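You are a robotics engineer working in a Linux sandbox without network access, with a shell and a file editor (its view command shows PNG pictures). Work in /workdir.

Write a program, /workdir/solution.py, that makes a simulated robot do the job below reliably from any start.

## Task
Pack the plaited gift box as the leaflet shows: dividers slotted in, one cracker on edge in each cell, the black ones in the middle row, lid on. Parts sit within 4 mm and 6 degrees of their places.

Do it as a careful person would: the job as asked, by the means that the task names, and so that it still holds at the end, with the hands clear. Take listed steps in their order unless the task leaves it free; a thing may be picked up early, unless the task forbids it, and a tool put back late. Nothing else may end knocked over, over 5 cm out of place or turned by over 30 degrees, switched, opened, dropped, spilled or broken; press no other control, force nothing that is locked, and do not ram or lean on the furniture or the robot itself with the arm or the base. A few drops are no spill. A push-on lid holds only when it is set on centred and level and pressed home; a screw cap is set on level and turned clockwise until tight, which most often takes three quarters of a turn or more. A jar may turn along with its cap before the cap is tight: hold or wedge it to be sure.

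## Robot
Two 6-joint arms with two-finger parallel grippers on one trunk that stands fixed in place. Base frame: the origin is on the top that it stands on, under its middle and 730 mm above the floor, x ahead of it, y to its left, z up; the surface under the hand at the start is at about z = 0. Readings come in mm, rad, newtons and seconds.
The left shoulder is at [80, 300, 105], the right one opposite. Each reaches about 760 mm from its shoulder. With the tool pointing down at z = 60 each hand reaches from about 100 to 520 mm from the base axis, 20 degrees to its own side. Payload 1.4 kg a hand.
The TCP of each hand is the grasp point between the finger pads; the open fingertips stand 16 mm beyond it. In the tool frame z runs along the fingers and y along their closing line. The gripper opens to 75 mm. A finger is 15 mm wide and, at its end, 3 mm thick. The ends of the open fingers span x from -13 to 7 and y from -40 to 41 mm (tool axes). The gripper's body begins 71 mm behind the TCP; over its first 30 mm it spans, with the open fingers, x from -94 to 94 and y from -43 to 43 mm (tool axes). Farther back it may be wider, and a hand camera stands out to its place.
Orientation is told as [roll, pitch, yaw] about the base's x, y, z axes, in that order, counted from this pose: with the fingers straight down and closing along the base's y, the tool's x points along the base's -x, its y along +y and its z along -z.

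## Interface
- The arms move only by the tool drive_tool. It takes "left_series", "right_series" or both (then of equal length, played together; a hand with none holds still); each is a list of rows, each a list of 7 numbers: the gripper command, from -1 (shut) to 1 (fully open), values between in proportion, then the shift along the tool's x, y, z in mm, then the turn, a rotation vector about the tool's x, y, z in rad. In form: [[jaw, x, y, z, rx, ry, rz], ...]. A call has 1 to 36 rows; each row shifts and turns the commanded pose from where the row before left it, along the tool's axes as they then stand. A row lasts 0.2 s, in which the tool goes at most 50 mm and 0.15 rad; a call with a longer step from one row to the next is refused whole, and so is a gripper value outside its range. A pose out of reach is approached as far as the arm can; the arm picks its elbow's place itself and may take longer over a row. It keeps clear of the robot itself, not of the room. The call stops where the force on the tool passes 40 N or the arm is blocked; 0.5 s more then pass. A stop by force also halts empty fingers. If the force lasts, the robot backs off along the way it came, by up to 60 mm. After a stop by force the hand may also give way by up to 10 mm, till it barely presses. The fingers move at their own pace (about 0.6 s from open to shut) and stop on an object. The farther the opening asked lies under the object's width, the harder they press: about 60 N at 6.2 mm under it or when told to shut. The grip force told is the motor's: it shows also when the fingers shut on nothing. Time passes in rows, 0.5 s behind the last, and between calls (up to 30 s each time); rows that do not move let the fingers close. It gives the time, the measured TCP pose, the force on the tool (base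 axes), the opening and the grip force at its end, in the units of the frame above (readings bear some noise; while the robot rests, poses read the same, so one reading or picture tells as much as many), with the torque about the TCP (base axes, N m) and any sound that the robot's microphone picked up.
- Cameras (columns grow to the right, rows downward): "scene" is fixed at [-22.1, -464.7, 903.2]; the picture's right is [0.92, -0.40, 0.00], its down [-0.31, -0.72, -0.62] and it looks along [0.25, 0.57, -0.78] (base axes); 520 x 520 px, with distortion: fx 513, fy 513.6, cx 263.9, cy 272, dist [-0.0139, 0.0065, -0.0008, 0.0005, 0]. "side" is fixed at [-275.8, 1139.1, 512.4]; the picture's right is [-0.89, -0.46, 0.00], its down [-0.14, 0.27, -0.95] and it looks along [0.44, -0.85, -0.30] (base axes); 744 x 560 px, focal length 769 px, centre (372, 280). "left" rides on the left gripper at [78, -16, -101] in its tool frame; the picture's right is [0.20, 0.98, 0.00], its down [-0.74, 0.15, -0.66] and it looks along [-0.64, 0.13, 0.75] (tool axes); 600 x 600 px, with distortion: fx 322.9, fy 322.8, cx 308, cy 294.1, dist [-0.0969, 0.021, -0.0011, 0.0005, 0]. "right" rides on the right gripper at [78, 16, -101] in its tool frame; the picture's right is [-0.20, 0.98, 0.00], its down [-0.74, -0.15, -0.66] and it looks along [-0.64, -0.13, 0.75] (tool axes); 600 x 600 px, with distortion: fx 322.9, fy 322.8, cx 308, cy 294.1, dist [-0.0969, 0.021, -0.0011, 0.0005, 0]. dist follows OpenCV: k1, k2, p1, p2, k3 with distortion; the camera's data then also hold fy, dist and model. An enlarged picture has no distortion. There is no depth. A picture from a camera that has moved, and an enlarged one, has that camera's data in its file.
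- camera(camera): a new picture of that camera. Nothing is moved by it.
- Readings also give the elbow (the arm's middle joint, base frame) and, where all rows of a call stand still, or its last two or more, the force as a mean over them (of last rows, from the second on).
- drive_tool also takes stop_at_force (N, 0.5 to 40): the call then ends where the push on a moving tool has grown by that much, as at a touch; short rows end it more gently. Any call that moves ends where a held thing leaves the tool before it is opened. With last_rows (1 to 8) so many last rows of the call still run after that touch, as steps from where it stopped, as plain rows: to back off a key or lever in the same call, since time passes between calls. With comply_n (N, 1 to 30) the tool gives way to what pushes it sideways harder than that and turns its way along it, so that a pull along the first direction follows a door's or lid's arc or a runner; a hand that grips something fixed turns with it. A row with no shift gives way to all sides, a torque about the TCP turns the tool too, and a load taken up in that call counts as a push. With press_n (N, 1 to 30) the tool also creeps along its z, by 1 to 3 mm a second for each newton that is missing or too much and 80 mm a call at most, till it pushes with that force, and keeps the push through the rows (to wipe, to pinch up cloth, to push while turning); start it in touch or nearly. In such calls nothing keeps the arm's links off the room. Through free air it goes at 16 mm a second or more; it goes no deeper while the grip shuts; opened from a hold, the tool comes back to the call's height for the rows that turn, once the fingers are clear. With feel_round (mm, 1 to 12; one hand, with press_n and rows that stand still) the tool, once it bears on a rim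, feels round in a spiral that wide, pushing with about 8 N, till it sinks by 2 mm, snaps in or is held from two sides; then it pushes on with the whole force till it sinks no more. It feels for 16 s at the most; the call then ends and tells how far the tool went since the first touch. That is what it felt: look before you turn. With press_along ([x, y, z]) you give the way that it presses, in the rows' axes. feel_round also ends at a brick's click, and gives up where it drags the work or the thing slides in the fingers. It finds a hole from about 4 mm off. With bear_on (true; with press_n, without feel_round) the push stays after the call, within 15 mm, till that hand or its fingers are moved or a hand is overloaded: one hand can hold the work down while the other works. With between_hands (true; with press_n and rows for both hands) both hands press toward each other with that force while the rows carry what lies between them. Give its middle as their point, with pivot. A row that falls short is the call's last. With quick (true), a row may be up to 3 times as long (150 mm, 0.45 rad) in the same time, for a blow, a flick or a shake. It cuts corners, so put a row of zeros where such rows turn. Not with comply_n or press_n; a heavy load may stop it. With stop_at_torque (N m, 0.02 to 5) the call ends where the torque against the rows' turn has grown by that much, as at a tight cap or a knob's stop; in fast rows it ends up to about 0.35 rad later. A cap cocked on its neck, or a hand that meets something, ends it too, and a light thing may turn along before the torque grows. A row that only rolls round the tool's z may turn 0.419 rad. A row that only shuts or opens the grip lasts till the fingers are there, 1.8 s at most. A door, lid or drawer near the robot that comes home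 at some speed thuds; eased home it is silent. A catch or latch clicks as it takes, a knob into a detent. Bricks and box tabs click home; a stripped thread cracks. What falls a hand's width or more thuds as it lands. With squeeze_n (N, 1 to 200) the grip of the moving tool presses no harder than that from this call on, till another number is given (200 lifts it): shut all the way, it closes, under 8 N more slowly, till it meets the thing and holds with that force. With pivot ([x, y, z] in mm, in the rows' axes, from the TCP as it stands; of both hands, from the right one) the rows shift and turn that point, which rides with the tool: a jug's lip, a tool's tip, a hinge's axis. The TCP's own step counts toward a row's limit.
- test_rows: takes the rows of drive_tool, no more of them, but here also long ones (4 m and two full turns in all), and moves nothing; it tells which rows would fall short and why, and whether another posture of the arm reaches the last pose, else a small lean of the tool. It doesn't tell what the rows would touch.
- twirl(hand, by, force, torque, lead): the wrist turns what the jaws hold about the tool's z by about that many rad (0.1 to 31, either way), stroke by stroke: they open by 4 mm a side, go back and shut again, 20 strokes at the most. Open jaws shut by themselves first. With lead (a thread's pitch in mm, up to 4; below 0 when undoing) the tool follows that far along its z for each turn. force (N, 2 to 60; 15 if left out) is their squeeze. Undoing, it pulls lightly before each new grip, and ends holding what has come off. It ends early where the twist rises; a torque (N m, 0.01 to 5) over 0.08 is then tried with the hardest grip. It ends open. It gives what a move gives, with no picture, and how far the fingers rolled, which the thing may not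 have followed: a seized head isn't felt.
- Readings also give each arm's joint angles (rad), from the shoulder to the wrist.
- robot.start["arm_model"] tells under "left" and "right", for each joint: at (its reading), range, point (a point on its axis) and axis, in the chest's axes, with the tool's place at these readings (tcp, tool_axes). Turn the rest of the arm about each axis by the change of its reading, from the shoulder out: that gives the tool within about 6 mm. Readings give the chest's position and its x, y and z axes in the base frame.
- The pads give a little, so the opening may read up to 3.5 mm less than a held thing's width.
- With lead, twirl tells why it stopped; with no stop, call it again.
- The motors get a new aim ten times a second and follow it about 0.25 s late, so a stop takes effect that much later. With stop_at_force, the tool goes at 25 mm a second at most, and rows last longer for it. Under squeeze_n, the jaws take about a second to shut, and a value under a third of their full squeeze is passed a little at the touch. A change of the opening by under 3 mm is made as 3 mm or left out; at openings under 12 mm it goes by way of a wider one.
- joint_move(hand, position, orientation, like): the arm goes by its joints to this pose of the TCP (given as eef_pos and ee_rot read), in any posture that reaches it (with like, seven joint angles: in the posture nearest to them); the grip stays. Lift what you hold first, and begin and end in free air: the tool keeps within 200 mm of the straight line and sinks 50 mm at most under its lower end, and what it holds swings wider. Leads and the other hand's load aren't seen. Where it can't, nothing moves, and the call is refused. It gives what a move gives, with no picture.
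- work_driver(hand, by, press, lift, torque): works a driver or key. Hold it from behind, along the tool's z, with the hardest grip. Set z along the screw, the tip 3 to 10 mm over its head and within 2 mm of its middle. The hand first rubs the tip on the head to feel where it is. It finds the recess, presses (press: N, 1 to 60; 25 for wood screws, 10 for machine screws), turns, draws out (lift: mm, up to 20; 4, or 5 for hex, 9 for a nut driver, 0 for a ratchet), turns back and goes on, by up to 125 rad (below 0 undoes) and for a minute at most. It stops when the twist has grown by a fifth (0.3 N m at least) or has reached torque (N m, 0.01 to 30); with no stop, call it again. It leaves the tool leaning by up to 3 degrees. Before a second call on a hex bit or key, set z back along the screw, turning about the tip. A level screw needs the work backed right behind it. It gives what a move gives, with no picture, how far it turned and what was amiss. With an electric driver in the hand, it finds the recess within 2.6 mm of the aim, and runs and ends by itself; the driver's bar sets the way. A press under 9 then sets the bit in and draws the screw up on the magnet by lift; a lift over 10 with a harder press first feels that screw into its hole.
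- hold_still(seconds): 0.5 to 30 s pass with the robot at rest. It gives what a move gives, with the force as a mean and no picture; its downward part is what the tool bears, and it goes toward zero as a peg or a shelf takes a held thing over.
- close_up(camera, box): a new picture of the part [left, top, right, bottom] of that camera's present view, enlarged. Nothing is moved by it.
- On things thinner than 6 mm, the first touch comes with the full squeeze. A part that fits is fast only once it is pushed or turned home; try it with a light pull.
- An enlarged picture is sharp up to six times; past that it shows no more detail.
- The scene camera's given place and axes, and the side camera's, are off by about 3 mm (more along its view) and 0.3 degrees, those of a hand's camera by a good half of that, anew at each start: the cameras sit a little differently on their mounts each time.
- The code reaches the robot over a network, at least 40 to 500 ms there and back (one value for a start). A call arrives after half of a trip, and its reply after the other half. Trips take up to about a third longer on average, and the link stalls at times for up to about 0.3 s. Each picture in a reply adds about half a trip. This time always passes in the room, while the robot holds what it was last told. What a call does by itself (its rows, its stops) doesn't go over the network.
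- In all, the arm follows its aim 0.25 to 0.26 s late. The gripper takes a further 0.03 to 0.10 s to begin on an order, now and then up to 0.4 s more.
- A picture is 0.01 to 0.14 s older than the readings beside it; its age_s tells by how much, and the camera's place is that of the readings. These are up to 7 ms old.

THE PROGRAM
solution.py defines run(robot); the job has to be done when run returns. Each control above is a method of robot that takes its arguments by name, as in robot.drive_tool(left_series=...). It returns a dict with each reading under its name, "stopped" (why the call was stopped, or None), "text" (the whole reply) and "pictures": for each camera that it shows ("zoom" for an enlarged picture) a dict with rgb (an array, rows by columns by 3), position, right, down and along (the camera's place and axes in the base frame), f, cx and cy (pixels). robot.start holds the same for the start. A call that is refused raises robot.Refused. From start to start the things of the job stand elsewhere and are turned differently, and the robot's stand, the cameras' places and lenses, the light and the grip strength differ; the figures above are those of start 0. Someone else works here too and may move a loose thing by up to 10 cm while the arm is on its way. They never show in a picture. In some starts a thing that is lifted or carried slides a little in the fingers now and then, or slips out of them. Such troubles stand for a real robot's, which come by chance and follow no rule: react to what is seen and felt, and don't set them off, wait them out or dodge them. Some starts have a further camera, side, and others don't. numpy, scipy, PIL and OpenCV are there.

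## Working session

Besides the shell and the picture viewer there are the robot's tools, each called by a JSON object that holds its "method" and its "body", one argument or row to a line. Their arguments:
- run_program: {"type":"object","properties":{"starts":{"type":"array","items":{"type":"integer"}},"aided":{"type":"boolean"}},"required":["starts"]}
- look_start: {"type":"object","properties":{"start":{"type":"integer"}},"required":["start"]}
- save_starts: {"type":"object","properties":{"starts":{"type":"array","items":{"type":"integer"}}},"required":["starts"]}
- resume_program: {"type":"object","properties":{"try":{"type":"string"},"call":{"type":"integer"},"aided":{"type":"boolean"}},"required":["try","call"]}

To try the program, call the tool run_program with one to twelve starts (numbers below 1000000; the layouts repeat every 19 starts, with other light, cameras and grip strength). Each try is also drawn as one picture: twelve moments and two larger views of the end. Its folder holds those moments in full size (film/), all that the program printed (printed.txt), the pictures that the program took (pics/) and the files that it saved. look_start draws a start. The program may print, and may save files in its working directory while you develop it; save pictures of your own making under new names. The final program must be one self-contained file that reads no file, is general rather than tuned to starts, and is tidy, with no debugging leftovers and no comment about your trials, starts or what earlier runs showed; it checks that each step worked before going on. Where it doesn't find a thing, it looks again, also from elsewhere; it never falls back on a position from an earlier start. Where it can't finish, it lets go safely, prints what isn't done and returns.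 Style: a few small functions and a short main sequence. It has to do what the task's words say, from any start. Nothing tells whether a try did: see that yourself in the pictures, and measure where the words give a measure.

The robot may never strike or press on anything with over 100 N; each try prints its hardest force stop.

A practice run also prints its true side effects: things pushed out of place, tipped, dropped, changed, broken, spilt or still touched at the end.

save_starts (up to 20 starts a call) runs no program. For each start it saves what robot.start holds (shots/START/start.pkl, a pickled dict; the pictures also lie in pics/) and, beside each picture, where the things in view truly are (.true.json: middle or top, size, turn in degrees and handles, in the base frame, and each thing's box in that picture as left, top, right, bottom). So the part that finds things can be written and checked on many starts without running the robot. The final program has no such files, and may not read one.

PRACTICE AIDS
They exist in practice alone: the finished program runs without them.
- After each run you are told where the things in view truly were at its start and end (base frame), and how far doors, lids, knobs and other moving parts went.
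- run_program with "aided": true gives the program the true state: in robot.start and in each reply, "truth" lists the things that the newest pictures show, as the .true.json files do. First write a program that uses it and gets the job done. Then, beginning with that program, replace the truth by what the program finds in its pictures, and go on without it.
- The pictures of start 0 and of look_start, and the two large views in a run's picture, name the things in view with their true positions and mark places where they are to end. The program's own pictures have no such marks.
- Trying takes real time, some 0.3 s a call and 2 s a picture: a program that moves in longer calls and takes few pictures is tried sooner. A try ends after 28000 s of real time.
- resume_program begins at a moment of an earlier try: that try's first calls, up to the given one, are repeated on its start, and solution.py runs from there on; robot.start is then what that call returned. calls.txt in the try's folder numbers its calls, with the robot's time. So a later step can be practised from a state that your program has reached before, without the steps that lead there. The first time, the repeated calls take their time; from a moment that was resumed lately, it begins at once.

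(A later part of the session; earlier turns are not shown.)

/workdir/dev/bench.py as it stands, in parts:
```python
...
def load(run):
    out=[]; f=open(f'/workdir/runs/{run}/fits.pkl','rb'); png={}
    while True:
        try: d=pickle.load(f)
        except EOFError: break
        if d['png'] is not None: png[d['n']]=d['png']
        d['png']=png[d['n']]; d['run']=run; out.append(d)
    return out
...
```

```bash
cd /workdir && ls runs/009_start0 | head -80; cut -c1-190 runs/009_start2/log.txt
```

```text
calls.txt
end.png
film
film.png
fits.pkl
log.txt
pics
printed.txt
solution.py
v001.jpg
v002.jpg
v003.jpg
v004.jpg
v005.jpg
v006.jpg
v007.jpg
v008.jpg
v009.jpg
v010.jpg
v011.jpg
v012.jpg
v013.jpg
v014.jpg
v015.jpg
v016.jpg
v017.jpg
v018.jpg
v019.jpg
v020.jpg
v021.jpg
v022.jpg
v023.jpg
v024.jpg
v025.jpg
v026.jpg
v027.jpg
v028.jpg
v029.jpg
v030.jpg
v031.jpg
v032.jpg
  l t12 n52 sum [-144.1  875.7  124.9] at [-409.8  732.7  194.1] F [2.4, -0.7, -0.3] op 75.1 0.1  
  r t23 n53 sum [-140.8 -875.9  131.4] at [-411.2 -730.   194.6] F [1.3, 1.5, -1.3] op 75.1 0.1  
  scan 1 block [(0.7, 455.0, 10.0, -85), (0.41, 454.0, 29.0, -84), (0.27, 465.0, 16.0, -116)]
  scan 1 stand [(0.56, 287.0, 144.0, -104), (0.45, 287.0, 144.0, 76), (0.34, 324.0, -265.0, -71)]
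  scan 1 stand [(0.49, 271.0, -284.0, -73), (0.49, 271.0, -284.0, -73), (0.32, 233.0, 158.0, -104)]
  scan 1 stand [(0.39, 271.0, -284.0, -72), (0.39, 271.0, -284.0, -73), (0.33, 341.0, 131.0, 76)]
  scan 1 box [(0.52, 283.0, -85.0, -90), (0.5, 283.0, -85.0, 90), (0.23, 296.0, -91.0, -81)]
  scan 1 lid [(0.47, 451.0, -218.0, -92), (0.42, 450.0, -218.0, 88), (0.26, 480.0, -193.0, -4)]
[('block', array([455.2,  10.1]), -85), ('short', array([417.4,   6.6]), -85), ('long', array([455.2,  10.1]), -85), ('long', array([493.1,  13.5]), -85), ('stand', array([286.7, 144.3]), -1
== long left [ 0.2  0.  -1. ] [455.2  10.1   5. ]
  l t55 n1 sum [0. 0. 0.] at [-411.6  734.1  197.2] F [-1.1, 0.6, 0.0] op 23.2 0.1  
  l t69 n63 sum [   87.7 -1082.1  -123.1] at [451.8  21.4 117.3] F [-3.4, 2.8, -2.5] op 23.2 0.0  
   fit 002 block          sc 0.59 n 528 d [ 1.1 -2.3  4.6] [-1.4 -2.6  0.5]
  l t70 n3 sum [10.6  6.1 33.6] at [450.9  26.8  70. ] F [-0.5, 0.2, 0.4] op 23.2 0.1  
  l t72 n1 sum [-1.4  2.9 -4. ] at [454.2  26.6  75.5] F [3.5, -1.5, 1.2] op 23.2 0.1  
  l t72 n1 sum [ 0.6 -0.5  1.1] at [453.4  26.2  74. ] F [1.3, -1.0, 0.8] op 23.2 0.1  
   fit 003 block          sc 0.61 n 406 d [-1.4  0.1  0.1] [ 0.2 -0.7  0.3]
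   fit 003 long           sc 0.73 n 149 d [-0.3 -0.   0. ] [-0. -0.  0.]
  l t74 n2 sum [ 7.8 -0.6 22.4] at [452.7  25.8  47.6] F [-0.7, 0.8, 0.0] op 23.2 0.0  
  l t74 n1 sum [ 0.4  1.3 -2.9] at [454.9  28.1  51.2] F [0.9, 1.0, 0.6] op 23.2 0.1  
  l t75 n1 sum [-0.6 -1.3  1. ] at [454.1  29.2  50.7] F [0.3, -0.7, 0.2] op 23.2 0.1  
   fit 004 block          sc 0.60 n 336 d [-0.5 -0.4  0.3] [0.2 0.  0. ]
  l t76 n1 sum [-0.9 -1.4  4.7] at [454.6  27.3  50.6] F [-0.6, 0.0, -0.3] op 23.2 0.0  
  l t77 n1 sum [ 1.1 -1.3  4.1] at [454.8  27.2  49. ] F [0.4, -0.4, 0.3] op 23.2 0.2  
  l t78 n1 sum [ 0.8 -1.4  2.6] at [452.4  27.8  43.8] F [-1.7, 1.6, 0.0] op 23.2 0.2  
   fit 005 block          sc 0.59 n 329 d [-0.9 -1.7 -0.8] [ 0.   0.1 -0.3]
  l t79 n1 sum [0. 0. 0.] at [454.1  29.5  44.9] F [-0.8, -0.3, -0.4] op 2.2 53.1  
   fit 006 long           sc 0.70 n 48 d [-0.   0.1  0. ] [-0.4  0.   0.3]
  l t81 n5 sum [ -9.3   1.8 -33.7] at [455.3  28.1  81. ] F [2.6, -1.3, 0.8] op 1.9 52.5  
  l t83 n7 sum [-100.1 -156.   -40.5] at [299.  -64.4 129.7] F [1.8, -1.9, 1.3] op 1.9 52.6  
   fit 007 box            sc 0.39 n 989 d [ 0.3  1.9 -0.8] [-2.   0.5 -0.1]
   fit 007 long           sc 0.53 n 72 d [-0.5 -0.1 -1.2] [-0.   1.3  0. ]
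  l t84 n2 sum [ 2.6  0.7 19.9] at [303.1 -67.  109.5] F [1.8, -3.2, 0.2] op 1.9 52.9  
  l t85 n1 sum [ 1.5 -2.2  1.6] at [301.8 -65.7 106.7] F [-0.5, 1.3, -0.1] op 1.9 52.8  
  l t86 n1 sum [-0.5 -0.8 -0.6] at [301.1 -66.3 107. ] F [0.3, -1.2, -0.4] op 1.9 52.7  
   fit 008 box            sc 0.43 n 886 d [-1.  -0.8  0.2] [0.1 0.  0.1]
   fit 008 long           sc 0.54 n 69 d [-0.5 -0.1 -1.3] [-0.   1.8  0. ]
  l t87 n1 sum [ 1.2 -1.3  5.3] at [300.6 -65.9 101.2] F [0.6, -2.1, 0.3] op 1.9 53.1  
  l t88 n1 sum [-0.3  0.4 -0.1] at [300.9 -66.  100.7] F [-0.6, 1.4, -0.4] op 1.9 52.9  
   fit 009 box            sc 0.45 n 890 d [ 0.2 -0.7  0.4] [ 0.1  0.2 -0.2]
   fit 009 long           sc 0.48 n 71 d [-0.7 -0.1 -1.6] [-0.   1.1  0. ]
  l t90 n4 sum [ 3.5 -1.  13.7] at [301.4 -66.5  87.4] F [-1.4, 1.2, -0.8] op 1.9 53.1  
   fit 010 box            sc 0.48 n 838 d [ 0.2  0.4 -0.1] [-0.1 -0.2  0.3]
   fit 010 long           sc 0.47 n 69 d [-0.2 -0.1 -1.2] [-0.   0.6  0. ]
ERR 37 True [ 1.  -0.7 38.  -0.1 -0.3  0.1]
  l t92 n8 sum [ 9.6 -0.8 28.3] at [300.9 -66.7  62.2] F [0.6, -1.0, 0.4] op 1.9 53.0  
   fit 011 box            sc 0.47 n 814 d [-0.9 -0.6 -0.3] [ 0.1 -0.2  0.2]
   fit 011 long           sc 0.47 n 51 d [ 0.2 -0.  -0.5] [-0.   0.6 -0. ]
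ERR 8 True [ 0.4  0.2 13.3 -0.  -0.3  0.1]
  l t94 n4 sum [-13.1   2.2 -42.8] at [299.8 -65.8 105.1] F [-1.6, 1.8, -2.2] op 1.9 53.0  
  l t95 n1 sum [-1.   1.4 -2.1] at [301.  -66.9 108.9] F [-0.7, 1.2, -1.0] op 1.9 53.3  
  l t96 n1 sum [ 1.2 -0.   1.2] at [300.4 -65.9 107.1] F [-0.2, -0.8, -0.2] op 1.9 52.8  
   fit 012 box            sc 0.44 n 874 d [-0.4  0.8 -0.1] [-0.1  0.1 -0.2]
   fit 012 long           sc 0.53 n 69 d [-0.3 -0.1 -1.3] [-0.   1.8  0. ]
  l t97 n1 sum [ 2.1 -0.5  5.3] at [300.5 -65.1  98.5] F [1.8, -3.1, 0.7] op 1.9 53.5  
  l t98 n1 sum [-1.8  0.6 -2.5] at [302.5 -66.1 100.7] F [0.9, -1.8, 0.1] op 1.9 53.0  
  l t99 n1 sum [-0.2 -1.5 -0.7] at [301.4 -65.3 100.6] F [1.0, -0.2, 0.1] op 1.9 53.2  
   fit 013 box            sc 0.46 n 888 d [0.6 0.4 0.7] [0.  0.  0.1]
   fit 013 long           sc 0.47 n 71 d [-0.1 -0.1 -1.3] [-0.   1.1  0. ]
  l t100 n4 sum [ 3.6 -0.3 13.1] at [301.1 -67.7  91.3] F [0.4, -1.0, 0.1] op 1.9 53.3  
   fit 014 box            sc 0.46 n 818 d [ 0.1 -0.3 -0.6] [-0.1  0.1 -0. ]
   fit 014 long           sc 0.46 n 72 d [-0.4 -0.1 -1.3] [-0.  1.  0.]
ERR 37 True [ 1.3  0.5 42.5  0.4 -0.2 -0.1]
  l t102 n2 sum [ -3.5   0.6 -15.2] at [301.3 -66.3 105.6] F [-0.8, 0.6, -0.9] op 1.9 53.2  
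  l t103 n1 sum [-0.3 -0.2 -1.8] at [300.9 -65.4 107.7] F [-0.6, 3.3, -0.9] op 1.9 52.9  
  l t103 n1 sum [-0.6  0.1  0.5] at [301.1 -66.6 107.8] F [-0.3, 1.6, -1.0] op 1.9 53.1  
   fit 015 box            sc 0.44 n 875 d [-0.3  0.5 -0.6] [ 0.  -0.1  0. ]
   fit 015 long           sc 0.51 n 69 d [-0.1 -0.1 -1.4] [-0.   1.6  0. ]
  l t104 n1 sum [ 3.1 -0.6  6.4] at [300.4 -66.7  98.2] F [0.4, -0.9, 0.3] op 1.9 52.8  
  l t105 n1 sum [-0.4  0.8 -3.2] at [300.9 -65.1  98.8] F [0.3, 0.1, -0.6] op 1.9 53.1  
  l t106 n1 sum [-1.7  0.2 -2.2] at [299.6 -66.3 100.9] F [-0.9, 0.1, -1.6] op 1.9 52.7  
   fit 016 box            sc 0.45 n 836 d [ 0.  -1.1  1.4] [ 0.1  0.  -0.3]
   fit 016 long           sc 0.46 n 71 d [-0.5 -0.1 -1.1] [-0.   0.8  0. ]
  l t107 n1 sum [-1.3  1.  -1.4] at [302.1 -66.3 103.7] F [-0.3, 1.0, -1.0] op 1.9 52.9  
  l t108 n1 sum [ 0.8 -1.2  2.1] at [302.2 -65.8 105.1] F [0.1, -0.5, 0.6] op 1.9 53.5  
  l t109 n1 sum [ 0.8 -1.4  3.6] at [301.5 -65.7 103.2] F [-1.7, 1.4, -1.5] op 1.9 53.3  
   fit 017 box            sc 0.45 n 886 d [-0.2  0.5 -1.2] [-0.1  0.  -0. ]
   fit 017 long           sc 0.53 n 69 d [-0.3 -0.1 -1.4] [-0.  2.  0.]
  l t111 n5 sum [ 5.2 -1.7 17.1] at [300.8 -67.   88.5] F [1.0, 0.0, -0.1] op 1.9 52.9  
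   fit 018 box            sc 0.47 n 827 d [-0.1 -0.3  0.2] [0.  0.1 0.1]
   fit 018 long           sc 0.45 n 68 d [-0.1 -0.1 -1.1] [-0.   0.7  0. ]
ERR 37 True [ 0.5 -0.1 38.8  0.1  0.2 -0.2]
  l t114 n8 sum [ 9.6 -1.4 29.4] at [301.1 -66.1  68.9] F [0.1, 0.0, 0.4] op 1.9 53.0 stopped in row 8 (left hand): the force on the tool changed by as much as was asked; the commanded pose 
   fit 019 box            sc 0.47 n 818 d [-0.1  0.5  0.3] [-0.1 -0.3 -0.1]
   fit 019 long           sc 0.49 n 56 d [-0.2 -0.1 -0.7] [-0.   0.9 -0. ]
ERR 8 False [ 0.4 -0.3 18.9 -0.2  0.1  0. ]
  l t128 n63 sum [ -69.6 1232.6   23.5] at [-412.3  738.5  188.1] F [1.0, -1.3, -0.2] op 1.9 52.9  
  r t134 n28 sum [0.1 0.7 2.8] at [-412.1 -732.1  194.9] F [3.0, 3.2, -1.3] op 75.1 0.0  
```

```bash
cd /workdir && for s in 0 16; do echo == $s; grep -E "^ERR|^==|AFTER|stopped" runs/009_start$s/log.txt | cut -c1-260; done; echo == 6; grep -E "^ERR|^==|AFTER|stopped" runs/009_start6/log.txt | cut -c1-200
```

```text
== 0
== long left [-0.2  0.  -1. ] [454.3 297.3   5. ]
ERR 37 True [ 0.6 -0.3 39.7 -0.6  0.1  0.2]
ERR 8 True [ 0.9 -0.1  7.9  0.2 -0.5  0. ]
ERR -1 True [-0.3 -0.8  2.5  0.   0.3  0.2]
AFTER [-0.1 -0.5  0.3  0.4  0.  -0. ]
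== long left [-0.2  0.  -1. ] [492.2 294.1   5. ]
  l t137 n4 sum [ 2.2  0.8 14. ] at [276.2  89.4  96.1] F [-0.3, -0.1, 0.6] op 2.0 59.8 stopped in row 4 (left hand): the force on the tool changed by as much as was asked; the commanded pose now li 
ERR 37 False [ 1.3 -0.3 48.9 -0.2  0.1  0.2]
ERR 37 True [ 1.1  0.6 39.4 -0.2  0.4 -0.2]
ERR 8 True [ 0.4  0.1  8.7 -0.1  0.1  0.1]
  l t148 n3 sum [1.2 0.8 9.6] at [274.4  89.3  53.2] F [1.1, 0.0, 0.4] op 2.0 60.1 stopped in row 3 (left hand): the force on the tool changed by as much as was asked; the commanded pose now li 
ERR -1 False [ 1.3  1.   5.5  0.  -0.1  0.1]
  l t156 n4 sum [ 2.5  1.1 15.3] at [275.   90.3  95.4] F [0.8, 0.0, -0.3] op 2.0 60.1 stopped in row 4 (left hand): the force on the tool changed by as much as was asked; the commanded pose now li 
ERR 37 False [ 1.8  1.3 47.8  0.  -0.1  0.3]
== 16
== long left [ 0.2  0.  -1. ] [388.9 186.3   5. ]
ERR 37 True [ 0.7  0.5 38.7  0.1 -0.3 -0. ]
ERR 8 True [ 0.5  0.2 11.6  0.1 -0.5  0.1]
ERR -1 True [ 1.3  0.4  4.2 -0.1 -0.6 -0. ]
ERR 37 True [-0.3  0.7 37.6  0.4 -0.6  0. ]
ERR 8 True [-0.4  0.5  9.9 -0.2  0.1 -0. ]
  l t107 n3 sum [ 2.2 -0.6 10.7] at [260.7 -14.1  56.6] F [-0.9, 0.3, 0.0] op 2.1 54.9 stopped in row 3 (left hand): the force on the tool changed by as much as was asked; the commanded pose now li 
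ERR -1 False [ 0.   0.5  4.6 -0.3 -0.  -0. ]
ERR 37 True [ 0.2  0.5 39.6  0.3 -0.2 -0. ]
ERR 8 True [-0.7  0.7  8.9  0.1 -0.3  0.1]
ERR -1 True [-0.7  0.5  4.7 -0.3 -0.   0. ]
== 6
== long right [-0.2  0.  -1. ] [ 458.9 -162.5    5. ]
ERR 37 True [ 0.1  0.1 38.8  0.   0.1 -0.1]
ERR 8 True [-0.   0.2  7.6  0.1  0.3  0.1]
ERR -1 True [ 0.   0.   0.6  0.1 -0.  -0.1]
AFTER [-0.1 -0.   0.1  0.1 -0.   0.2]
== long right [-0.2  0.  -1. ] [ 491.6 -182.     5. ]
ERR 37 True [ 0.2 -0.2 37.   0.3  0.2  0.3]
ERR 8 True [ 0.2  0.6  7.7  0.   0.2 -0.1]
ERR -1 True [ 0.2 -0.1  0.5 -0.2 -0.   0. ]
AFTER [-0.2 -0.   0.1 -0.1 -0.  -0. ]
== short right [-0.2  0.  -1. ] [ 426.3 -143.     5. ]
ERR 37 True [-0.7  0.  38.   0.1  0.3  0. ]
ERR 8 True [ 2.   0.2  9.4 -0.4 -1.8  0.1]
ERR -1 True [ 2.1  1.   0.6 -0.5  0.5  0.2]
AFTER [ 0.   0.8  0.1 -0.3 -0.   0.2]
== black right [-0.2  0.  -1. ] [ 171.8 -142.6   38.5]
ERR 35 True [-0.5 -1.1 36.1  0.1  0.1 -0.2]
ERR 8 True [-0.  -0.7  8.9 -0.5  0.2 -0.2]
ERR -1 True [ 0.1 -1.2  0.5 -0.3  0.1  0. ]
AFTER [-0.4  0.6  0.4  0.3  0.   0. ]
== black right [ 0.2  0.  -1. ] [ 220.1 -607.9   38.5]
ERR 35 True [-0.6  0.3 34.5 -0.2 -0.3  0.2]
ERR 8 True [ 0.5  0.5 11.2  0.2 -0.3  0.1]
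ERR -1 True [-0.2 -0.7  0.6  0.1 -0.3  0.2]
AFTER [ 0.2  0.4 -0.  -0.6  0.   0.1]
== yellow right [-0.2  0.  -1. ] [ 227.4 -149.8   38.5]
ERR 35 True [ 0.8  1.5 35.7  0.4  0.2  0.2]
ERR 8 True [-0.2 -1.   8.9 -0.4 -0.   0.2]
ERR -1 True [-0.  -1.5  1.8 -0.3 -0.2  0.1]
AFTER [-0.4 -2.2  1.1 -3.3 -0.   0.1]
== yellow right [ 0.2  0.  -1. ] [ 267.8 -637.4   38.5]
ERR 35 True [ 0.1 -0.1 37.3  0.   0.  -0. ]
ERR 8 True [-0.5 -0.2 10.   1.5 -0.4 -0.2]
ERR -1 True [-0.9  0.7  1.   0.7  0.5  0.1]
AFTER [-0.3  2.5  0.5  2.9  0.   0.4]
== pink right [-0.2  0.  -1. ] [ 282.9 -157.    38.5]
ERR 35 True [-0.4  0.7 37.5 -0.2  0.1  0.2]
ERR 8 True [-0.9 -0.5  9.8 -0.4  0.   0.2]
ERR -1 True [-0.1  0.1 -1.6 -2.  -0.2 -0.1]
AFTER [ 0.1  0.9  0.2 -0.3 -0.   0.3]
== pink right [ 0.2  0.  -1. ] [ 172.5 -578.5   38.5]
ERR 35 True [-0.7 -0.1 35.7 -0.2 -0.2 -0.2]
ERR 8 True [-0.6 -0.7  4.9  1.5 -0.4 -0.1]
ERR -1 True [-0.7 -1.   0.1  1.1  0.3 -0. ]
AFTER [ 0.6 -0.6  1.1  1.1  0.  -0.3]
== lid right [ 0.2  0.  -1. ] [ 439.6 -609.6    0. ]
  r t463 n4 sum [ 4.1 -0.  13.9] at [ 296.2 -372.8  129.3] F [0.2, 0.1, -0.9] op 15.1 55.4 stopped in row 4 (right hand): the force on the tool changed by as much as was asked; the commanded pose now 
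ERR 6 False [-0.6 -1.8 17.8  0.5  0.4 -0.2]
  r t472 n4 sum [ 4.9 -0.2 13. ] at [ 297.8 -373.2  129. ] F [-0.9, 0.3, 1.7] op 15.1 56.1 stopped in row 4 (right hand): the force on the tool changed by as much as was asked; the commanded pose now 
ERR 6 False [ 0.3 -0.8 18.   0.1  0.5  0.2]
  r t483 n4 sum [ 4.3 -0.7 14. ] at [ 297.7 -372.5  128.9] F [-1.6, 0.1, -0.9] op 15.1 55.4 stopped in row 4 (right hand): the force on the tool changed by as much as was asked; the commanded pose now
ERR 6 False [-0.8 -0.4 18.   0.1  0.3  0.3]
```

```bash
cd /workdir && awk '/^== lid/{p=1} p' runs/009_start6/log.txt | cut -c1-170 | head -90; cat runs/009_start6/printed.txt | cut -c1-600
```

```text
== lid right [ 0.2  0.  -1. ] [ 439.6 -609.6    0. ]
  r t418 n1 sum [0. 0. 0.] at [ 262.3 -419.5   99.9] F [-1.1, 0.8, -0.9] op 35.7 0.1  
  r t422 n16 sum [-195.6  137.1   34.7] at [ 432.8 -595.5  114.8] F [-2.5, 2.2, -1.3] op 35.7 0.1  
   fit 114 lid            sc 0.53 n 433 d [-4.   1.9  1.7] [-0.1 -1.6 -0.7]
  r t423 n2 sum [ 4.5 -2.3 14. ] at [ 433.7 -597.1   92.4] F [1.3, -1.8, 0.3] op 35.7 0.1  
  r t424 n1 sum [-1.3 -0.2 -4.7] at [ 432.  -597.1   97.4] F [-2.6, 1.2, -1.5] op 35.7 0.0  
  r t425 n1 sum [-0.7  1.3  0.3] at [ 434.8 -597.9  101.7] F [1.7, -1.3, 1.4] op 35.7 0.1  
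   fit 115 lid            sc 0.57 n 425 d [ 0.4 -0.3 -0.1] [ 0.1 -0.3  0.1]
  r t426 n1 sum [ 1.9 -0.3  4.1] at [ 433.5 -596.1   96.3] F [-4.1, 1.4, -0.5] op 35.7 0.0  
  r t427 n1 sum [-1.2 -0.5 -0.7] at [ 434.5 -597.1   98.7] F [2.8, -3.2, 1.3] op 35.7 0.1  
  r t428 n1 sum [ 0.7 -1.1  1.3] at [ 433.  -598.5   96.2] F [-3.3, 3.0, -2.4] op 35.7 0.1  
   fit 116 lid            sc 0.57 n 423 d [-0.7 -0.9 -0.3] [ 0.2  0.2 -0. ]
  r t429 n2 sum [ 7.1 -0.8 22.7] at [ 432.3 -596.5   71.5] F [0.7, -0.7, 0.1] op 35.7 0.0  
  r t430 n1 sum [-1.6  0.7 -1.3] at [ 435.2 -597.8   76.3] F [0.1, 0.5, -0.6] op 35.7 0.0  
  r t430 n1 sum [ 2.  -1.5  2.6] at [ 433.2 -596.4   71.7] F [0.3, -1.3, 0.8] op 35.7 0.1  
   fit 117 lid            sc 0.56 n 430 d [0.1 0.6 0.5] [-0.1 -0.2  0.2]
  r t431 n1 sum [-0.2  0.6  1.9] at [ 432.6 -597.8   69.4] F [-1.8, 0.0, 0.6] op 35.7 0.1  
  r t432 n1 sum [0.2 1.  0.1] at [ 433.6 -596.5   66.6] F [-1.5, 1.7, -0.9] op 35.7 0.0  
  r t433 n1 sum [-1.3 -0.4 -2.4] at [ 433.5 -596.4   69.2] F [-4.0, 3.0, -0.1] op 35.7 0.1  
   fit 118 lid            sc 0.56 n 418 d [ 0.2  0.7 -0.8] [0.1 0.2 0.2]
  r t434 n1 sum [0. 0. 0.] at [ 433.9 -598.6   70.9] F [0.9, -0.8, 1.1] op 15.1 56.1  
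   fit 119 lid            sc 0.56 n 393 d [ 0.5 -0.8  0.2] [0.2 0.2 0.2]
  r t436 n5 sum [ -9.7   1.  -33.6] at [ 433.5 -598.3  105.2] F [-3.3, 2.4, -2.0] op 15.1 56.3  
  r t440 n16 sum [ 205.7  -80.4 -132. ] at [ 297.3 -373.3  164.4] F [-1.7, -0.1, -2.5] op 15.1 55.3  
  l t441 n1 sum [0. 0. 0.] at [-413.   730.3  193.4] F [0.3, -0.3, -0.1] op 75.1 0.1  
  l t454 n63 sum [   59.6 -1248.1  -155.2] at [ 300.9 -141.2  170.6] F [-1.9, 3.0, -1.5] op 75.1 0.1  
   fit 120 short          sc 0.33 n 809 d [-7.6  2.8 -4.5] [-3.6 -0.4 -1.3]
   fit 120 lid            sc 0.34 n 309 d [-0.  -3.6 -2.1] [-0.7  0.1  1. ]
  r t457 n2 sum [ 4.5  4.5 14.7] at [ 297.5 -371.6  153.1] F [0.2, -1.1, 0.3] op 15.1 56.2  
  r t458 n1 sum [-0.5  0.9  2.1] at [ 298.4 -372.4  149.7] F [-0.2, 0.1, -1.3] op 15.1 56.3  
  r t458 n1 sum [-0.6  0.  -1.4] at [ 298.6 -373.1  150.3] F [1.3, 0.0, -0.9] op 15.1 55.9  
   fit 121 short          sc 0.34 n 820 d [-0.2  1.4 -0.1] [-0.1 -0.4 -0.2]
   fit 121 lid            sc 0.41 n 363 d [0.1 0.7 0.3] [ 0.1  0.2 -0.2]
  r t460 n2 sum [ 5.2 -1.2 17. ] at [ 300.1 -373.6  133. ] F [0.4, 0.0, 0.0] op 15.1 56.3  
  r t461 n1 sum [ 1.1 -1.7  0.6] at [ 297.9 -374.1  132.1] F [0.1, 0.3, -1.8] op 15.1 56.2  
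  r t461 n1 sum [ 1.5  0.5 -0.4] at [ 298.3 -372.4  131.7] F [1.1, -0.8, -0.9] op 15.1 56.3  
   fit 122 short          sc 0.29 n 496 d [-0.7  0.5  0. ] [-0.1  0.1  0.2]
   fit 122 lid            sc 0.49 n 381 d [-0.3 -0.1  0.1] [0.1 0.3 0.3]
  r t463 n4 sum [ 4.1 -0.  13.9] at [ 296.2 -372.8  129.3] F [0.2, 0.1, -0.9] op 15.1 55.4 stopped in row 4 (right hand): the force on the tool changed by as much as was 
   fit 123 short          sc 0.28 n 478 d [-0.2  0.2 -0.2] [-0.1  0.1  0.1]
   fit 123 lid            sc 0.52 n 340 d [ 0.4 -0.2  0.1] [-0.2  0.4  0.2]
ERR 6 False [-0.6 -1.8 17.8  0.5  0.4 -0.2]
  r t465 n2 sum [ -6.2   2.9 -21.1] at [ 300.5 -371.2  149.4] F [-0.4, -0.1, -1.2] op 15.1 55.9  
  r t465 n1 sum [-1.9 -2.  -1.3] at [ 298.4 -372.2  150.8] F [1.3, 0.6, -0.2] op 15.1 55.8  
   fit 124 short          sc 0.33 n 819 d [-0.3  0.5 -0.4] [-0.  -0.4 -0.2]
   fit 124 lid            sc 0.41 n 361 d [-0.8  0.3  0.6] [ 0.1 -0.  -0.3]
  r t467 n2 sum [ 5.6 -0.5 17.4] at [ 297.5 -373.6  133.5] F [0.0, 0.6, 1.6] op 15.1 56.2  
  r t468 n1 sum [1.3 0.9 1. ] at [ 298.  -372.1  132.6] F [-0.3, -0.3, -0.4] op 15.1 55.9  
  r t468 n1 sum [-0.4  0.5  0.5] at [ 298.4 -373.1  131.7] F [-2.2, 1.9, -3.3] op 15.1 55.8  
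   fit 125 short          sc 0.29 n 516 d [ 0.   0.  -0.5] [-0.1  0.3  0.2]
   fit 125 lid            sc 0.49 n 381 d [ 1.1 -0.1 -0.5] [-0.2  0.2  0.2]
  r t470 n1 sum [-0.8  0.2 -0. ] at [ 298.6 -371.7  131.9] F [-0.8, -0.4, -1.2] op 15.1 55.9  
  r t470 n1 sum [-1.  -0.1  0. ] at [ 298.7 -372.7  131.4] F [-0.8, 0.5, -0.5] op 15.1 56.0  
   fit 126 short          sc 0.29 n 500 d [-0.2  0.4 -0.3] [-0.1  0.   0. ]
   fit 126 lid            sc 0.49 n 385 d [-0.7 -0.3  0.5] [0.1 0.3 0.2]
  r t472 n4 sum [ 4.9 -0.2 13. ] at [ 297.8 -373.2  129. ] F [-0.9, 0.3, 1.7] op 15.1 56.1 stopped in row 4 (right hand): the force on the tool changed by as much as was 
   fit 127 short          sc 0.28 n 475 d [ 0.1  0.4 -0.4] [-0.1  0.   0. ]
   fit 127 lid            sc 0.53 n 343 d [-0.3 -0.2 -0.2] [-0.3  0.3  0. ]
ERR 6 False [ 0.3 -0.8 18.   0.1  0.5  0.2]
  r t474 n2 sum [ -5.6   1.2 -21.2] at [ 300.9 -372.7  149.5] F [-1.1, -0.6, -1.6] op 15.1 55.9  
  r t475 n1 sum [-0.5 -2.4 -1.7] at [ 298.5 -373.5  150. ] F [0.7, 0.5, -1.0] op 15.1 56.4  
  r t475 n1 sum [ 0.4 -0.1 -1.4] at [ 298.3 -372.6  152.4] F [-0.2, -0.1, -2.0] op 15.1 56.5  
   fit 128 short          sc 0.34 n 837 d [ 0.7 -0.5 -0.3] [ 0.1 -0.3 -0.3]
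   fit 128 lid            sc 0.41 n 361 d [-1.   0.6  0.4] [ 0.  -0.1 -0. ]
  r t477 n2 sum [ 6.9 -0.6 18.8] at [ 298.  -373.5  133. ] F [0.5, -0.5, 0.1] op 15.1 56.2  
  r t478 n1 sum [1.1 0.4 0.5] at [ 297.6 -373.3  132.9] F [1.6, -0.2, 0.8] op 15.1 56.0  
  r t478 n1 sum [0.9 0.8 0.5] at [ 298.6 -371.3  132.6] F [-0.3, -0.7, -0.7] op 15.1 55.8  
   fit 129 short          sc 0.28 n 513 d [ 0.   0.3 -0.3] [-0.1  0.3  0.2]
   fit 129 lid            sc 0.50 n 383 d [ 0.5 -0.2 -0.2] [ 0.   0.2 -0. ]
  r t480 n1 sum [-1.7  0.1  1.1] at [ 298.9 -372.1  132.4] F [0.4, -0.2, -0.4] op 15.1 55.7  
   fit 130 short          sc 0.29 n 525 d [-0.3  0.4 -0.2] [-0.1  0.   0.1]
   fit 130 lid            sc 0.50 n 386 d [ 0.8 -0.   0.2] [-0.   0.1 -0.1]
  r t481 n1 sum [-1.2 -0.4  0.2] at [ 298.8 -372.2  132. ] F [0.6, -0.9, -0.9] op 15.1 55.4  
   fit 131 short          sc 0.28 n 521 d [-0.6  0.3 -0.3] [-0.1 -0.   0.1]
   fit 131 lid            sc 0.49 n 385 d [-0.2  0.2  0.3] [0.1 0.2 0.1]
  r t483 n4 sum [ 4.3 -0.7 14. ] at [ 297.7 -372.5  128.9] F [-1.6, 0.1, -0.9] op 15.1 55.4 stopped in row 4 (right hand): the force on the tool changed by as much as was
   fit 132 short          sc 0.29 n 472 d [-0.2  0.4 -0.2] [-0.1 -0.   0. ]
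   fit 132 lid            sc 0.52 n 343 d [ 0.1  0.1 -0.4] [-0.1  0.1 -0.1]
ERR 6 False [-0.8 -0.4 18.   0.1  0.3  0.3]
  l t497 n63 sum [  -9.9 1235.3   58.6] at [-401.8  726.9  190.1] F [3.2, -2.3, -0.6] op 75.1 0.0  
  r t509 n53 sum [-169.7 -681.3  212.5] at [-405.5 -730.1  185.5] F [2.9, 2.5, -2.4] op 15.4 56.3  
Not done: lid Trouble('it does not go home')
```

```bash
cd /workdir && grep -n "^==\|AFTER" -B1 runs/009_start6/log.txt | grep "fit\|==" | cut -c1-120; cat dev/mont.py; python3 dev/mont.py runs/009_start6 3 520 v100.jpg v108.jpg v113.jpg v120.jpg v122.jpg end.png
```

```text
10:== long right [-0.2  0.  -1. ] [ 458.9 -162.5    5. ]
58-   fit 013 long           sc 0.36 n 103 d [-0.1 -0.   0.1] [ 0.1 -0.   0.2]
60:== long right [-0.2  0.  -1. ] [ 491.6 -182.     5. ]
106-   fit 025 long           sc 0.34 n 102 d [-0.2 -0.   0.1] [-0.1 -0.  -0. ]
108:== short right [-0.2  0.  -1. ] [ 426.3 -143.     5. ]
159-   fit 038 short          sc 0.26 n 70 d [0.  0.8 0.1] [-0.3 -0.   0.2]
161:== black right [-0.2  0.  -1. ] [ 171.8 -142.6   38.5]
209-   fit 050 black          sc 0.29 n 63 d [-0.4  0.6  0.4] [0.3 0.  0. ]
211:== black right [ 0.2  0.  -1. ] [ 220.1 -607.9   38.5]
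260-   fit 063 black          sc 0.27 n 64 d [ 0.2  0.4 -0. ] [-0.6  0.   0.1]
262:== yellow right [-0.2  0.  -1. ] [ 227.4 -149.8   38.5]
314-   fit 076 yellow         sc 0.33 n 60 d [-0.4 -2.2  1.1] [-3.3 -0.   0.1]
316:== yellow right [ 0.2  0.  -1. ] [ 267.8 -637.4   38.5]
367-   fit 089 yellow         sc 0.47 n 59 d [-0.3  2.5  0.5] [2.9 0.  0.4]
369:== pink right [-0.2  0.  -1. ] [ 282.9 -157.    38.5]
415-   fit 101 pink           sc 0.23 n 64 d [0.1 0.9 0.2] [-0.3 -0.   0.3]
417:== pink right [ 0.2  0.  -1. ] [ 172.5 -578.5   38.5]
465-   fit 113 pink           sc 0.33 n 69 d [ 0.6 -0.6  1.1] [ 1.1  0.  -0.3]
467:== lid right [ 0.2  0.  -1. ] [ 439.6 -609.6    0. ]
import sys,cv2,numpy as np
d=sys.argv[1]; cols=int(sys.argv[2]); sz=int(sys.argv[3]); names=sys.argv[4:]
ims=[]
for n in names:
    im=cv2.imread(f'{d}/{n}' + ('' if n.endswith(('.png','.jpg')) else '.png'))
    if im is None: im=np.zeros((sz,sz,3),np.uint8)
    s=sz/max(im.shape[:2]); im=cv2.resize(im,None,fx=s,fy=s,interpolation=cv2.INTER_AREA); o=np.zeros((sz,sz,3),np.uint8); o[:im.shape[0],:im.shape[1]]=im[:sz,:sz]
    cv2.putText(o,n.split('/')[-1],(4,16),0,.5,(0,255,0),1); ims.append(o)
while len(ims)%cols: ims.append(np.zeros_like(ims[0]))
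cv2.imwrite('/workdir/pics/a.png',np.vstack([np.hstack(ims[i:i+cols]) for i in range(0,len(ims),cols)]))
```

View /workdir/pics/a.png

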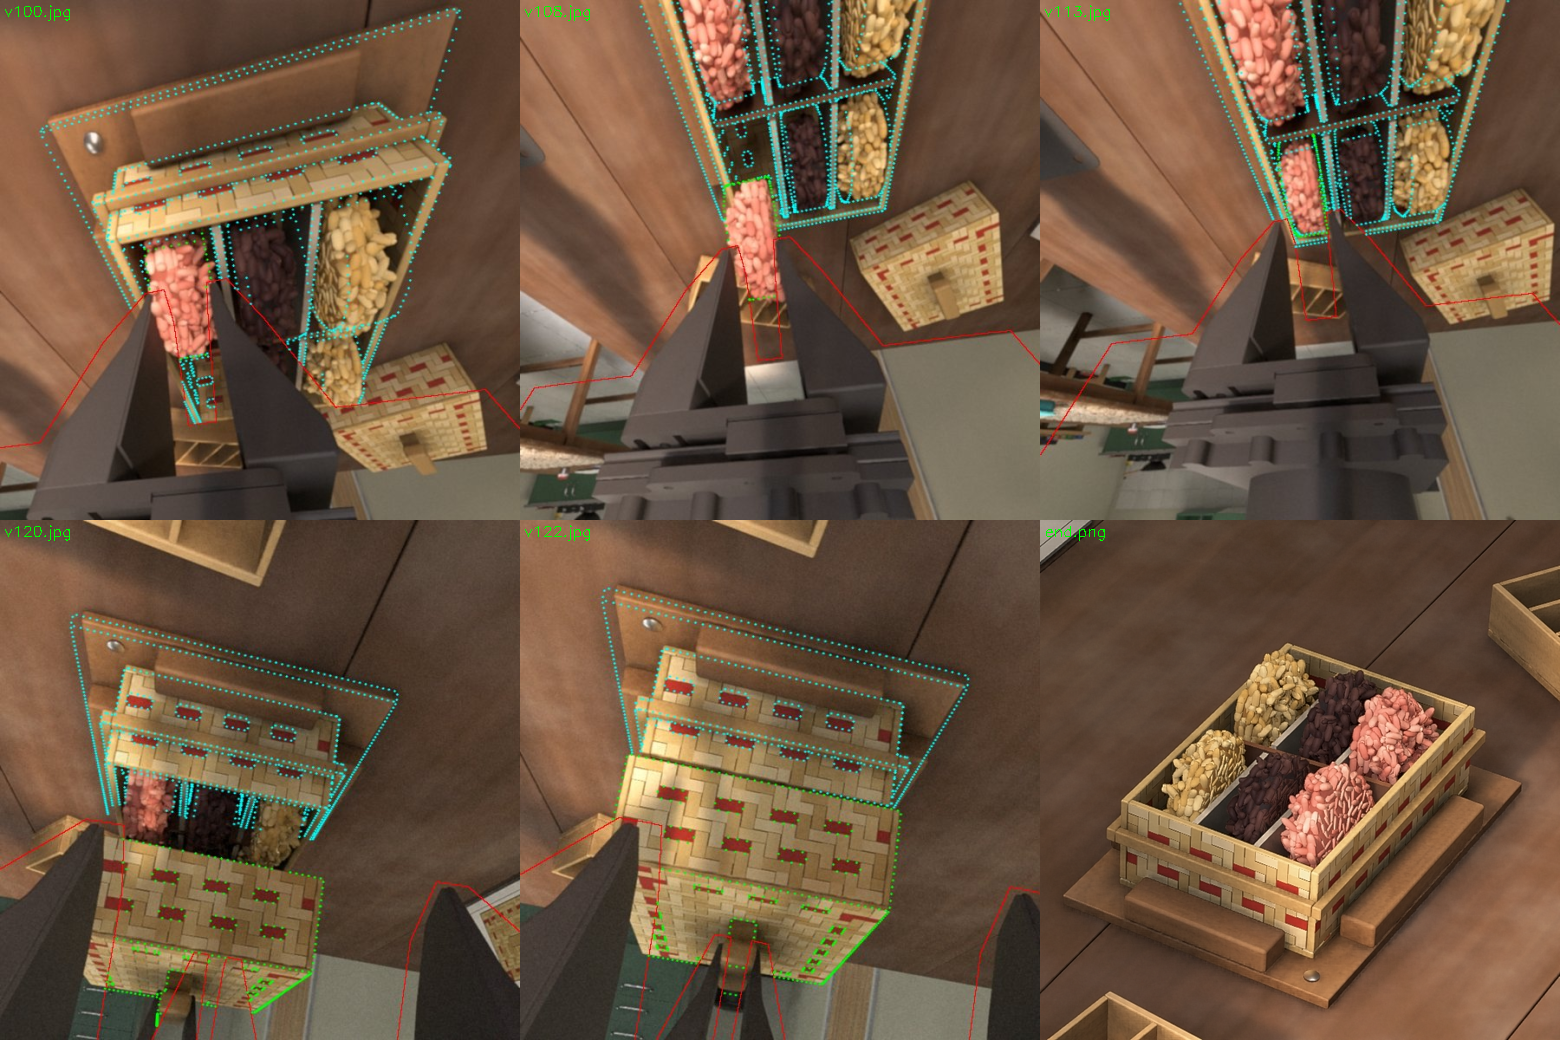

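```bash
cd /workdir && ls shots | head; f=$(ls shots/*/pics/*scene*.true.json | head -1); python3 -c "
import json,sys
d=json.load(open('$f'))
for t in (d if isinstance(d,list) else d.get('things',d)): print(t)
" | cut -c1-330; grep -n "truth" -r dev/*.py | head
```

```text
0
1
10
11
12
13
14
15
16
17
{'name': 'plaited lid', 'centre': [433.0, -148.0, 36.0], 'size': [174.0, 118.0, 71.0], 'yaw': -78.0, 'tilt': 0, 'foot_top_z': [0.0, 71.0], 'box': [362, 312, 440, 405]}
{'name': 'long cream divider', 'centre': [449.0, 294.0, 27.0], 'size': [156.0, 3.0, 44.0], 'yaw': -95.0, 'tilt': 0, 'foot_top_z': [5.0, 49.0], 'box': [310, 198, 332, 240]}
{'name': 'long cream divider', 'centre': [487.0, 290.0, 27.0], 'size': [156.0, 3.0, 44.0], 'yaw': -95.0, 'tilt': 0, 'foot_top_z': [5.0, 49.0], 'box': [320, 190, 348, 236]}
{'name': 'short brown divider', 'centre': [411.0, 297.0, 27.0], 'size': [100.0, 3.0, 44.0], 'yaw': -95.0, 'tilt': 0, 'foot_top_z': [5.0, 49.0], 'box': [295, 194, 312, 235]}
{'name': 'black fried cracker', 'centre': [149.0, 237.0, 38.0], 'size': [67.0, 67.0, 23.0], 'yaw': -73.0, 'tilt': 90, 'foot_top_z': [5.0, 72.0], 'box': [196, 248, 220, 278]}
{'name': 'yellow fried cracker', 'centre': [202.0, 254.0, 38.0], 'size': [67.0, 67.0, 23.0], 'yaw': -73.0, 'tilt': 90, 'foot_top_z': [5.0, 72.0], 'box': [217, 236, 240, 263]}
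{'name': 'pink fried cracker', 'centre': [255.0, 271.0, 38.0], 'size': [67.0, 67.0, 23.0], 'yaw': -73.0, 'tilt': 90, 'foot_top_z': [5.0, 72.0], 'box': [236, 225, 260, 251]}
{'name': 'pink fried cracker', 'centre': [134.0, -159.0, 38.0], 'size': [67.0, 67.0, 23.0], 'yaw': -60.0, 'tilt': 90, 'foot_top_z': [5.0, 72.0], 'box': [261, 411, 296, 442]}
{'name': 'black fried cracker', 'centre': [183.0, -131.0, 38.0], 'size': [67.0, 67.0, 23.0], 'yaw': -60.0, 'tilt': 90, 'foot_top_z': [5.0, 72.0], 'box': [279, 387, 314, 419]}
{'name': 'yellow fried cracker', 'centre': [231.0, -102.0, 38.0], 'size': [67.0, 67.0, 23.0], 'yaw': -60.0, 'tilt': 90, 'foot_top_z': [5.0, 72.0], 'box': [298, 364, 331, 393]}
{'name': 'slotted block', 'centre': [449.0, 294.0, 9.0], 'size': [100.0, 110.0, 17.0], 'yaw': -95.0, 'tilt': 0, 'foot_top_z': [0.0, 17.0], 'box': [289, 198, 340, 238]}
{'name': 'orange crank wheel', 'centre': [308.0, 445.0, 23.0], 'size': [62.0, 62.0, 46.0], 'yaw': -90.0, 'tilt': 0, 'foot_top_z': [0.0, 46.0], 'box': [227, 183, 253, 204]}
{'name': 'cooling stand', 'centre': [202.0, 254.0, 17.0], 'size': [80.0, 144.0, 34.0], 'yaw': -73.0, 'tilt': 0, 'foot_top_z': [0.0, 34.0], 'box': [191, 230, 264, 289]}
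{'name': 'clear lid', 'centre': [445.0, 490.0, 13.0], 'size': [144.0, 144.0, 26.0], 'yaw': -90.0, 'tilt': 0, 'foot_top_z': [0.0, 26.0], 'box': [255, 150, 306, 187]}
{'name': 'brass bush', 'centre': [235.0, 470.0, 5.0], 'size': [22.0, 22.0, 10.0], 'yaw': -90.0, 'tilt': 0, 'foot_top_z': [0.0, 10.0], 'box': [206, 192, 214, 200]}
{'name': 'plaited gift box', 'centre': [290.0, 70.0, 32.0], 'size': [176.0, 120.0, 52.0], 'yaw': -90.0, 'tilt': 0, 'foot_top_z': [6.0, 58.0], 'box': [256, 258, 347, 349]}
dev/dbg.py:41:def truth(robot):
dev/dbg.py:42:    return robot.camera(camera='scene').get('truth')
dev/mv0.py:39:    LOG[name] = dict(p, r={k: v for k, v in (arm.r if arm else r).items() if k != 'pictures'}, keys=list(r), truth=r.get('truth'))
```

```bash
cd /workdir && awk '/^== pink/{p++} p==1' runs/009_start6/log.txt | cut -c1-150; grep -m1 "stopped in" runs/009_start6/log.txt | cut -c1-300; tail -5 runs/009_start6/calls.txt | cut -c1-400; grep -m2 "commanded pose" -r runs/00[2-7]*/printed.txt | cut -c1-600 | head -3
```

```text
== pink right [-0.2  0.  -1. ] [ 282.9 -157.    38.5]
  r t337 n1 sum [0. 0. 0.] at [ 334.6 -417.3   95.3] F [-0.2, -0.4, -0.4] op 42.9 0.0  
  r t348 n45 sum [ 78.1 171.7 -26.2] at [ 281.  -167.3  112. ] F [-0.8, -0.2, -0.4] op 42.9 0.1  
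   fit 090 stand          sc 0.39 n 506 d [ 1.1 -1.3  0.4] [0.6 1.7 0.2]
  r t349 n2 sum [ 1.2  1.4 14.3] at [ 281.  -163.2   99.1] F [0.1, 0.1, -0.3] op 42.9 0.0  
  r t350 n1 sum [ 2.  -1.1  1.5] at [ 283.  -165.2   97.9] F [-1.0, 0.6, 0.4] op 42.9 0.1  
  r t351 n1 sum [0.1 1.2 0.7] at [ 282.2 -164.6   96.3] F [1.5, -0.7, -0.1] op 42.9 0.2  
   fit 091 stand          sc 0.34 n 490 d [ 1.3  0.5 -0.4] [-0.2  0.4 -0.2]
   fit 091 pink           sc 0.21 n 94 d [ 1.2 -0.3 -0. ] [ 0.1 -0.   0. ]
  r t352 n3 sum [ 6.5 -0.8 23.2] at [ 280.8 -165.5   73.7] F [0.1, 1.0, 0.9] op 42.9 0.1  
  r t353 n1 sum [ 0.6 -0.6  0.4] at [ 281.1 -166.    73.8] F [-0.1, -0.2, -0.2] op 42.9 0.0  
   fit 092 stand          sc 0.34 n 488 d [-0.1 -0.2 -0.2] [-0.1 -0.   0. ]
  r t354 n1 sum [ 1.4 -0.3  4.7] at [ 280.4 -167.4   68.8] F [-0.1, -0.3, 0.8] op 42.9 0.0  
  r t355 n1 sum [-1.5 -0.8 -0.1] at [ 280.5 -165.9   68.4] F [-0.8, 0.2, 0.4] op 42.9 0.1  
  r t356 n1 sum [-0.1 -0.9 -0.8] at [ 280.5 -166.3   67.9] F [-0.6, 0.0, 1.3] op 42.9 0.1  
   fit 093 stand          sc 0.33 n 472 d [-0.4  0.9  0.2] [-0.1 -0.1  0.2]
  r t359 n1 sum [0. 0. 0.] at [ 281.8 -167.2   67.4] F [0.6, 0.7, 0.0] op 22.9 6.5  
   fit 094 pink           sc 0.10 n 50 d [ 0.   1.3 -0. ] [ 0.  -0.   0.1]
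  r t360 n5 sum [ -7.2   0.8 -34.3] at [ 283.5 -166.1  100.6] F [0.3, 0.8, 0.5] op 22.9 6.3  
  r t366 n27 sum [  6.  -94.4 -59.5] at [ 264.7 -336.2  157.8] F [1.7, 0.8, 1.2] op 22.9 6.5  
   fit 095 short          sc 0.36 n 1286 d [-1.6  2.5 -1.1] [-0.9 -2.6 -0.5]
   fit 095 pink           sc 0.16 n 58 d [ 0.5  0.  -0.4] [-0.  -0.2 -0. ]
  r t369 n2 sum [ 3.8 -1.  15.4] at [ 259.5 -336.9  142.3] F [-0.3, -1.4, 0.4] op 22.9 6.7  
  r t369 n1 sum [0.7 3.8 0.4] at [ 263.4 -335.9  142.1] F [0.1, -0.9, 0.1] op 22.9 6.4  
   fit 096 short          sc 0.32 n 1158 d [ 0.8 -0.   0.1] [0.1 0.5 0.2]
   fit 096 pink           sc 0.10 n 54 d [ 0.2 -0.  -0.4] [-0.  -0.2 -0. ]
  r t371 n2 sum [ 3.5 -0.2 19.9] at [ 264.2 -335.7  121.9] F [-0.7, -0.8, -0.2] op 22.9 6.5  
  r t372 n1 sum [-0.9 -0.9  0.1] at [ 264.  -337.1  120.6] F [-0.2, 1.2, 0.2] op 22.9 6.3  
  r t372 n1 sum [ 0.3 -0.7 -1.4] at [ 263.8 -336.5  120.9] F [-0.1, -0.7, 0.0] op 22.9 6.4  
   fit 097 short          sc 0.33 n 1078 d [ 0.2 -0.7  0.3] [ 0.1  0.1 -0.1]
   fit 097 pink           sc 0.11 n 59 d [-0.1 -0.  -0.8] [-0.  -0.1 -0. ]
  r t374 n4 sum [ 2.1 -1.  13.6] at [ 262.4 -337.5  109.2] F [0.3, -0.5, 0.7] op 22.9 6.3  
   fit 098 short          sc 0.32 n 1137 d [ 0.3 -0.6 -0.3] [-0.1  0.  -0.2]
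   fit 098 pink           sc 0.09 n 54 d [-0.6  0.   2. ] [0.  0.8 0. ]
ERR 35 True [-0.4  0.7 37.5 -0.2  0.1  0.2]
  r t377 n8 sum [ 6.1  0.1 28.8] at [ 263.4 -336.9   82.1] F [1.1, -0.1, 1.0] op 22.9 6.8  
   fit 099 short          sc 0.30 n 932 d [-0.1  0.8 -0. ] [-0.2  0.1  0. ]
   fit 099 pink           sc 0.39 n 61 d [0.9 0.  0.2] [0.  1.2 0. ]
ERR 8 True [-0.9 -0.5  9.8 -0.4  0.   0.2]
  r t378 n3 sum [ 3.  -0.6 10.5] at [ 263.2 -336.7   71.4] F [-1.9, -0.9, 0.0] op 22.9 5.8  
   fit 100 short          sc 0.30 n 886 d [3.3 0.5 0.1] [-0.2  1.7  0.1]
   fit 100 pink           sc 0.19 n 28 d [-0.5 -0.   0.7] [-0.   0.4  0. ]
ERR -1 True [-0.1  0.1 -1.6 -2.  -0.2 -0.1]
  r t380 n1 sum [0. 0. 0.] at [ 264.1 -336.6   70. ] F [0.1, -0.3, 0.0] op 26.7 0.0  
  r t381 n5 sum [ -5.9   0.9 -29.4] at [ 264.  -336.7   95.8] F [-0.7, 0.4, -1.1] op 26.7 0.0  
   fit 101 short          sc 0.35 n 1159 d [-2.9 -0.8 -0.1] [ 0.3 -0.8  0.1]
   fit 101 pink           sc 0.23 n 64 d [0.1 0.9 0.2] [-0.3 -0.   0.3]
AFTER [ 0.1  0.9  0.2 -0.3 -0.   0.3]
  r t463 n4 sum [ 4.1 -0.  13.9] at [ 296.2 -372.8  129.3] F [0.2, 0.1, -0.9] op 15.1 55.4 stopped in row 4 (right hand): the force on the tool changed by as much as was asked; the commanded pose now l 
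412 490.9 s drive_tool
413 496.9 s drive_tool
414 504.7 s drive_tool
415 508.6 s drive_tool
416 508.7 s close_up
runs/006_start0/printed.txt:  l t60 n5 sum [-3.9  3.2 23.8] at [270.4  89.7  79.1] F [-0.5, -0.9, 0.3] op 2.2 60.4 stopped in row 2 (left hand): the force on the tool passed its limit at 42 N (the readings are from after the stop); the commanded pose is now the measured one 
runs/006_start0/printed.txt:  l t93 n8 sum [ 7.2 -4.3 36.3] at [280.1  76.3 112.8] F [0.3, 1.1, 1.8] op 2.0 60.1 stopped in row 6 (left hand): the force on the tool passed its limit at 43 N (the readings are from after the stop); the commanded pose is now the measured one 
```

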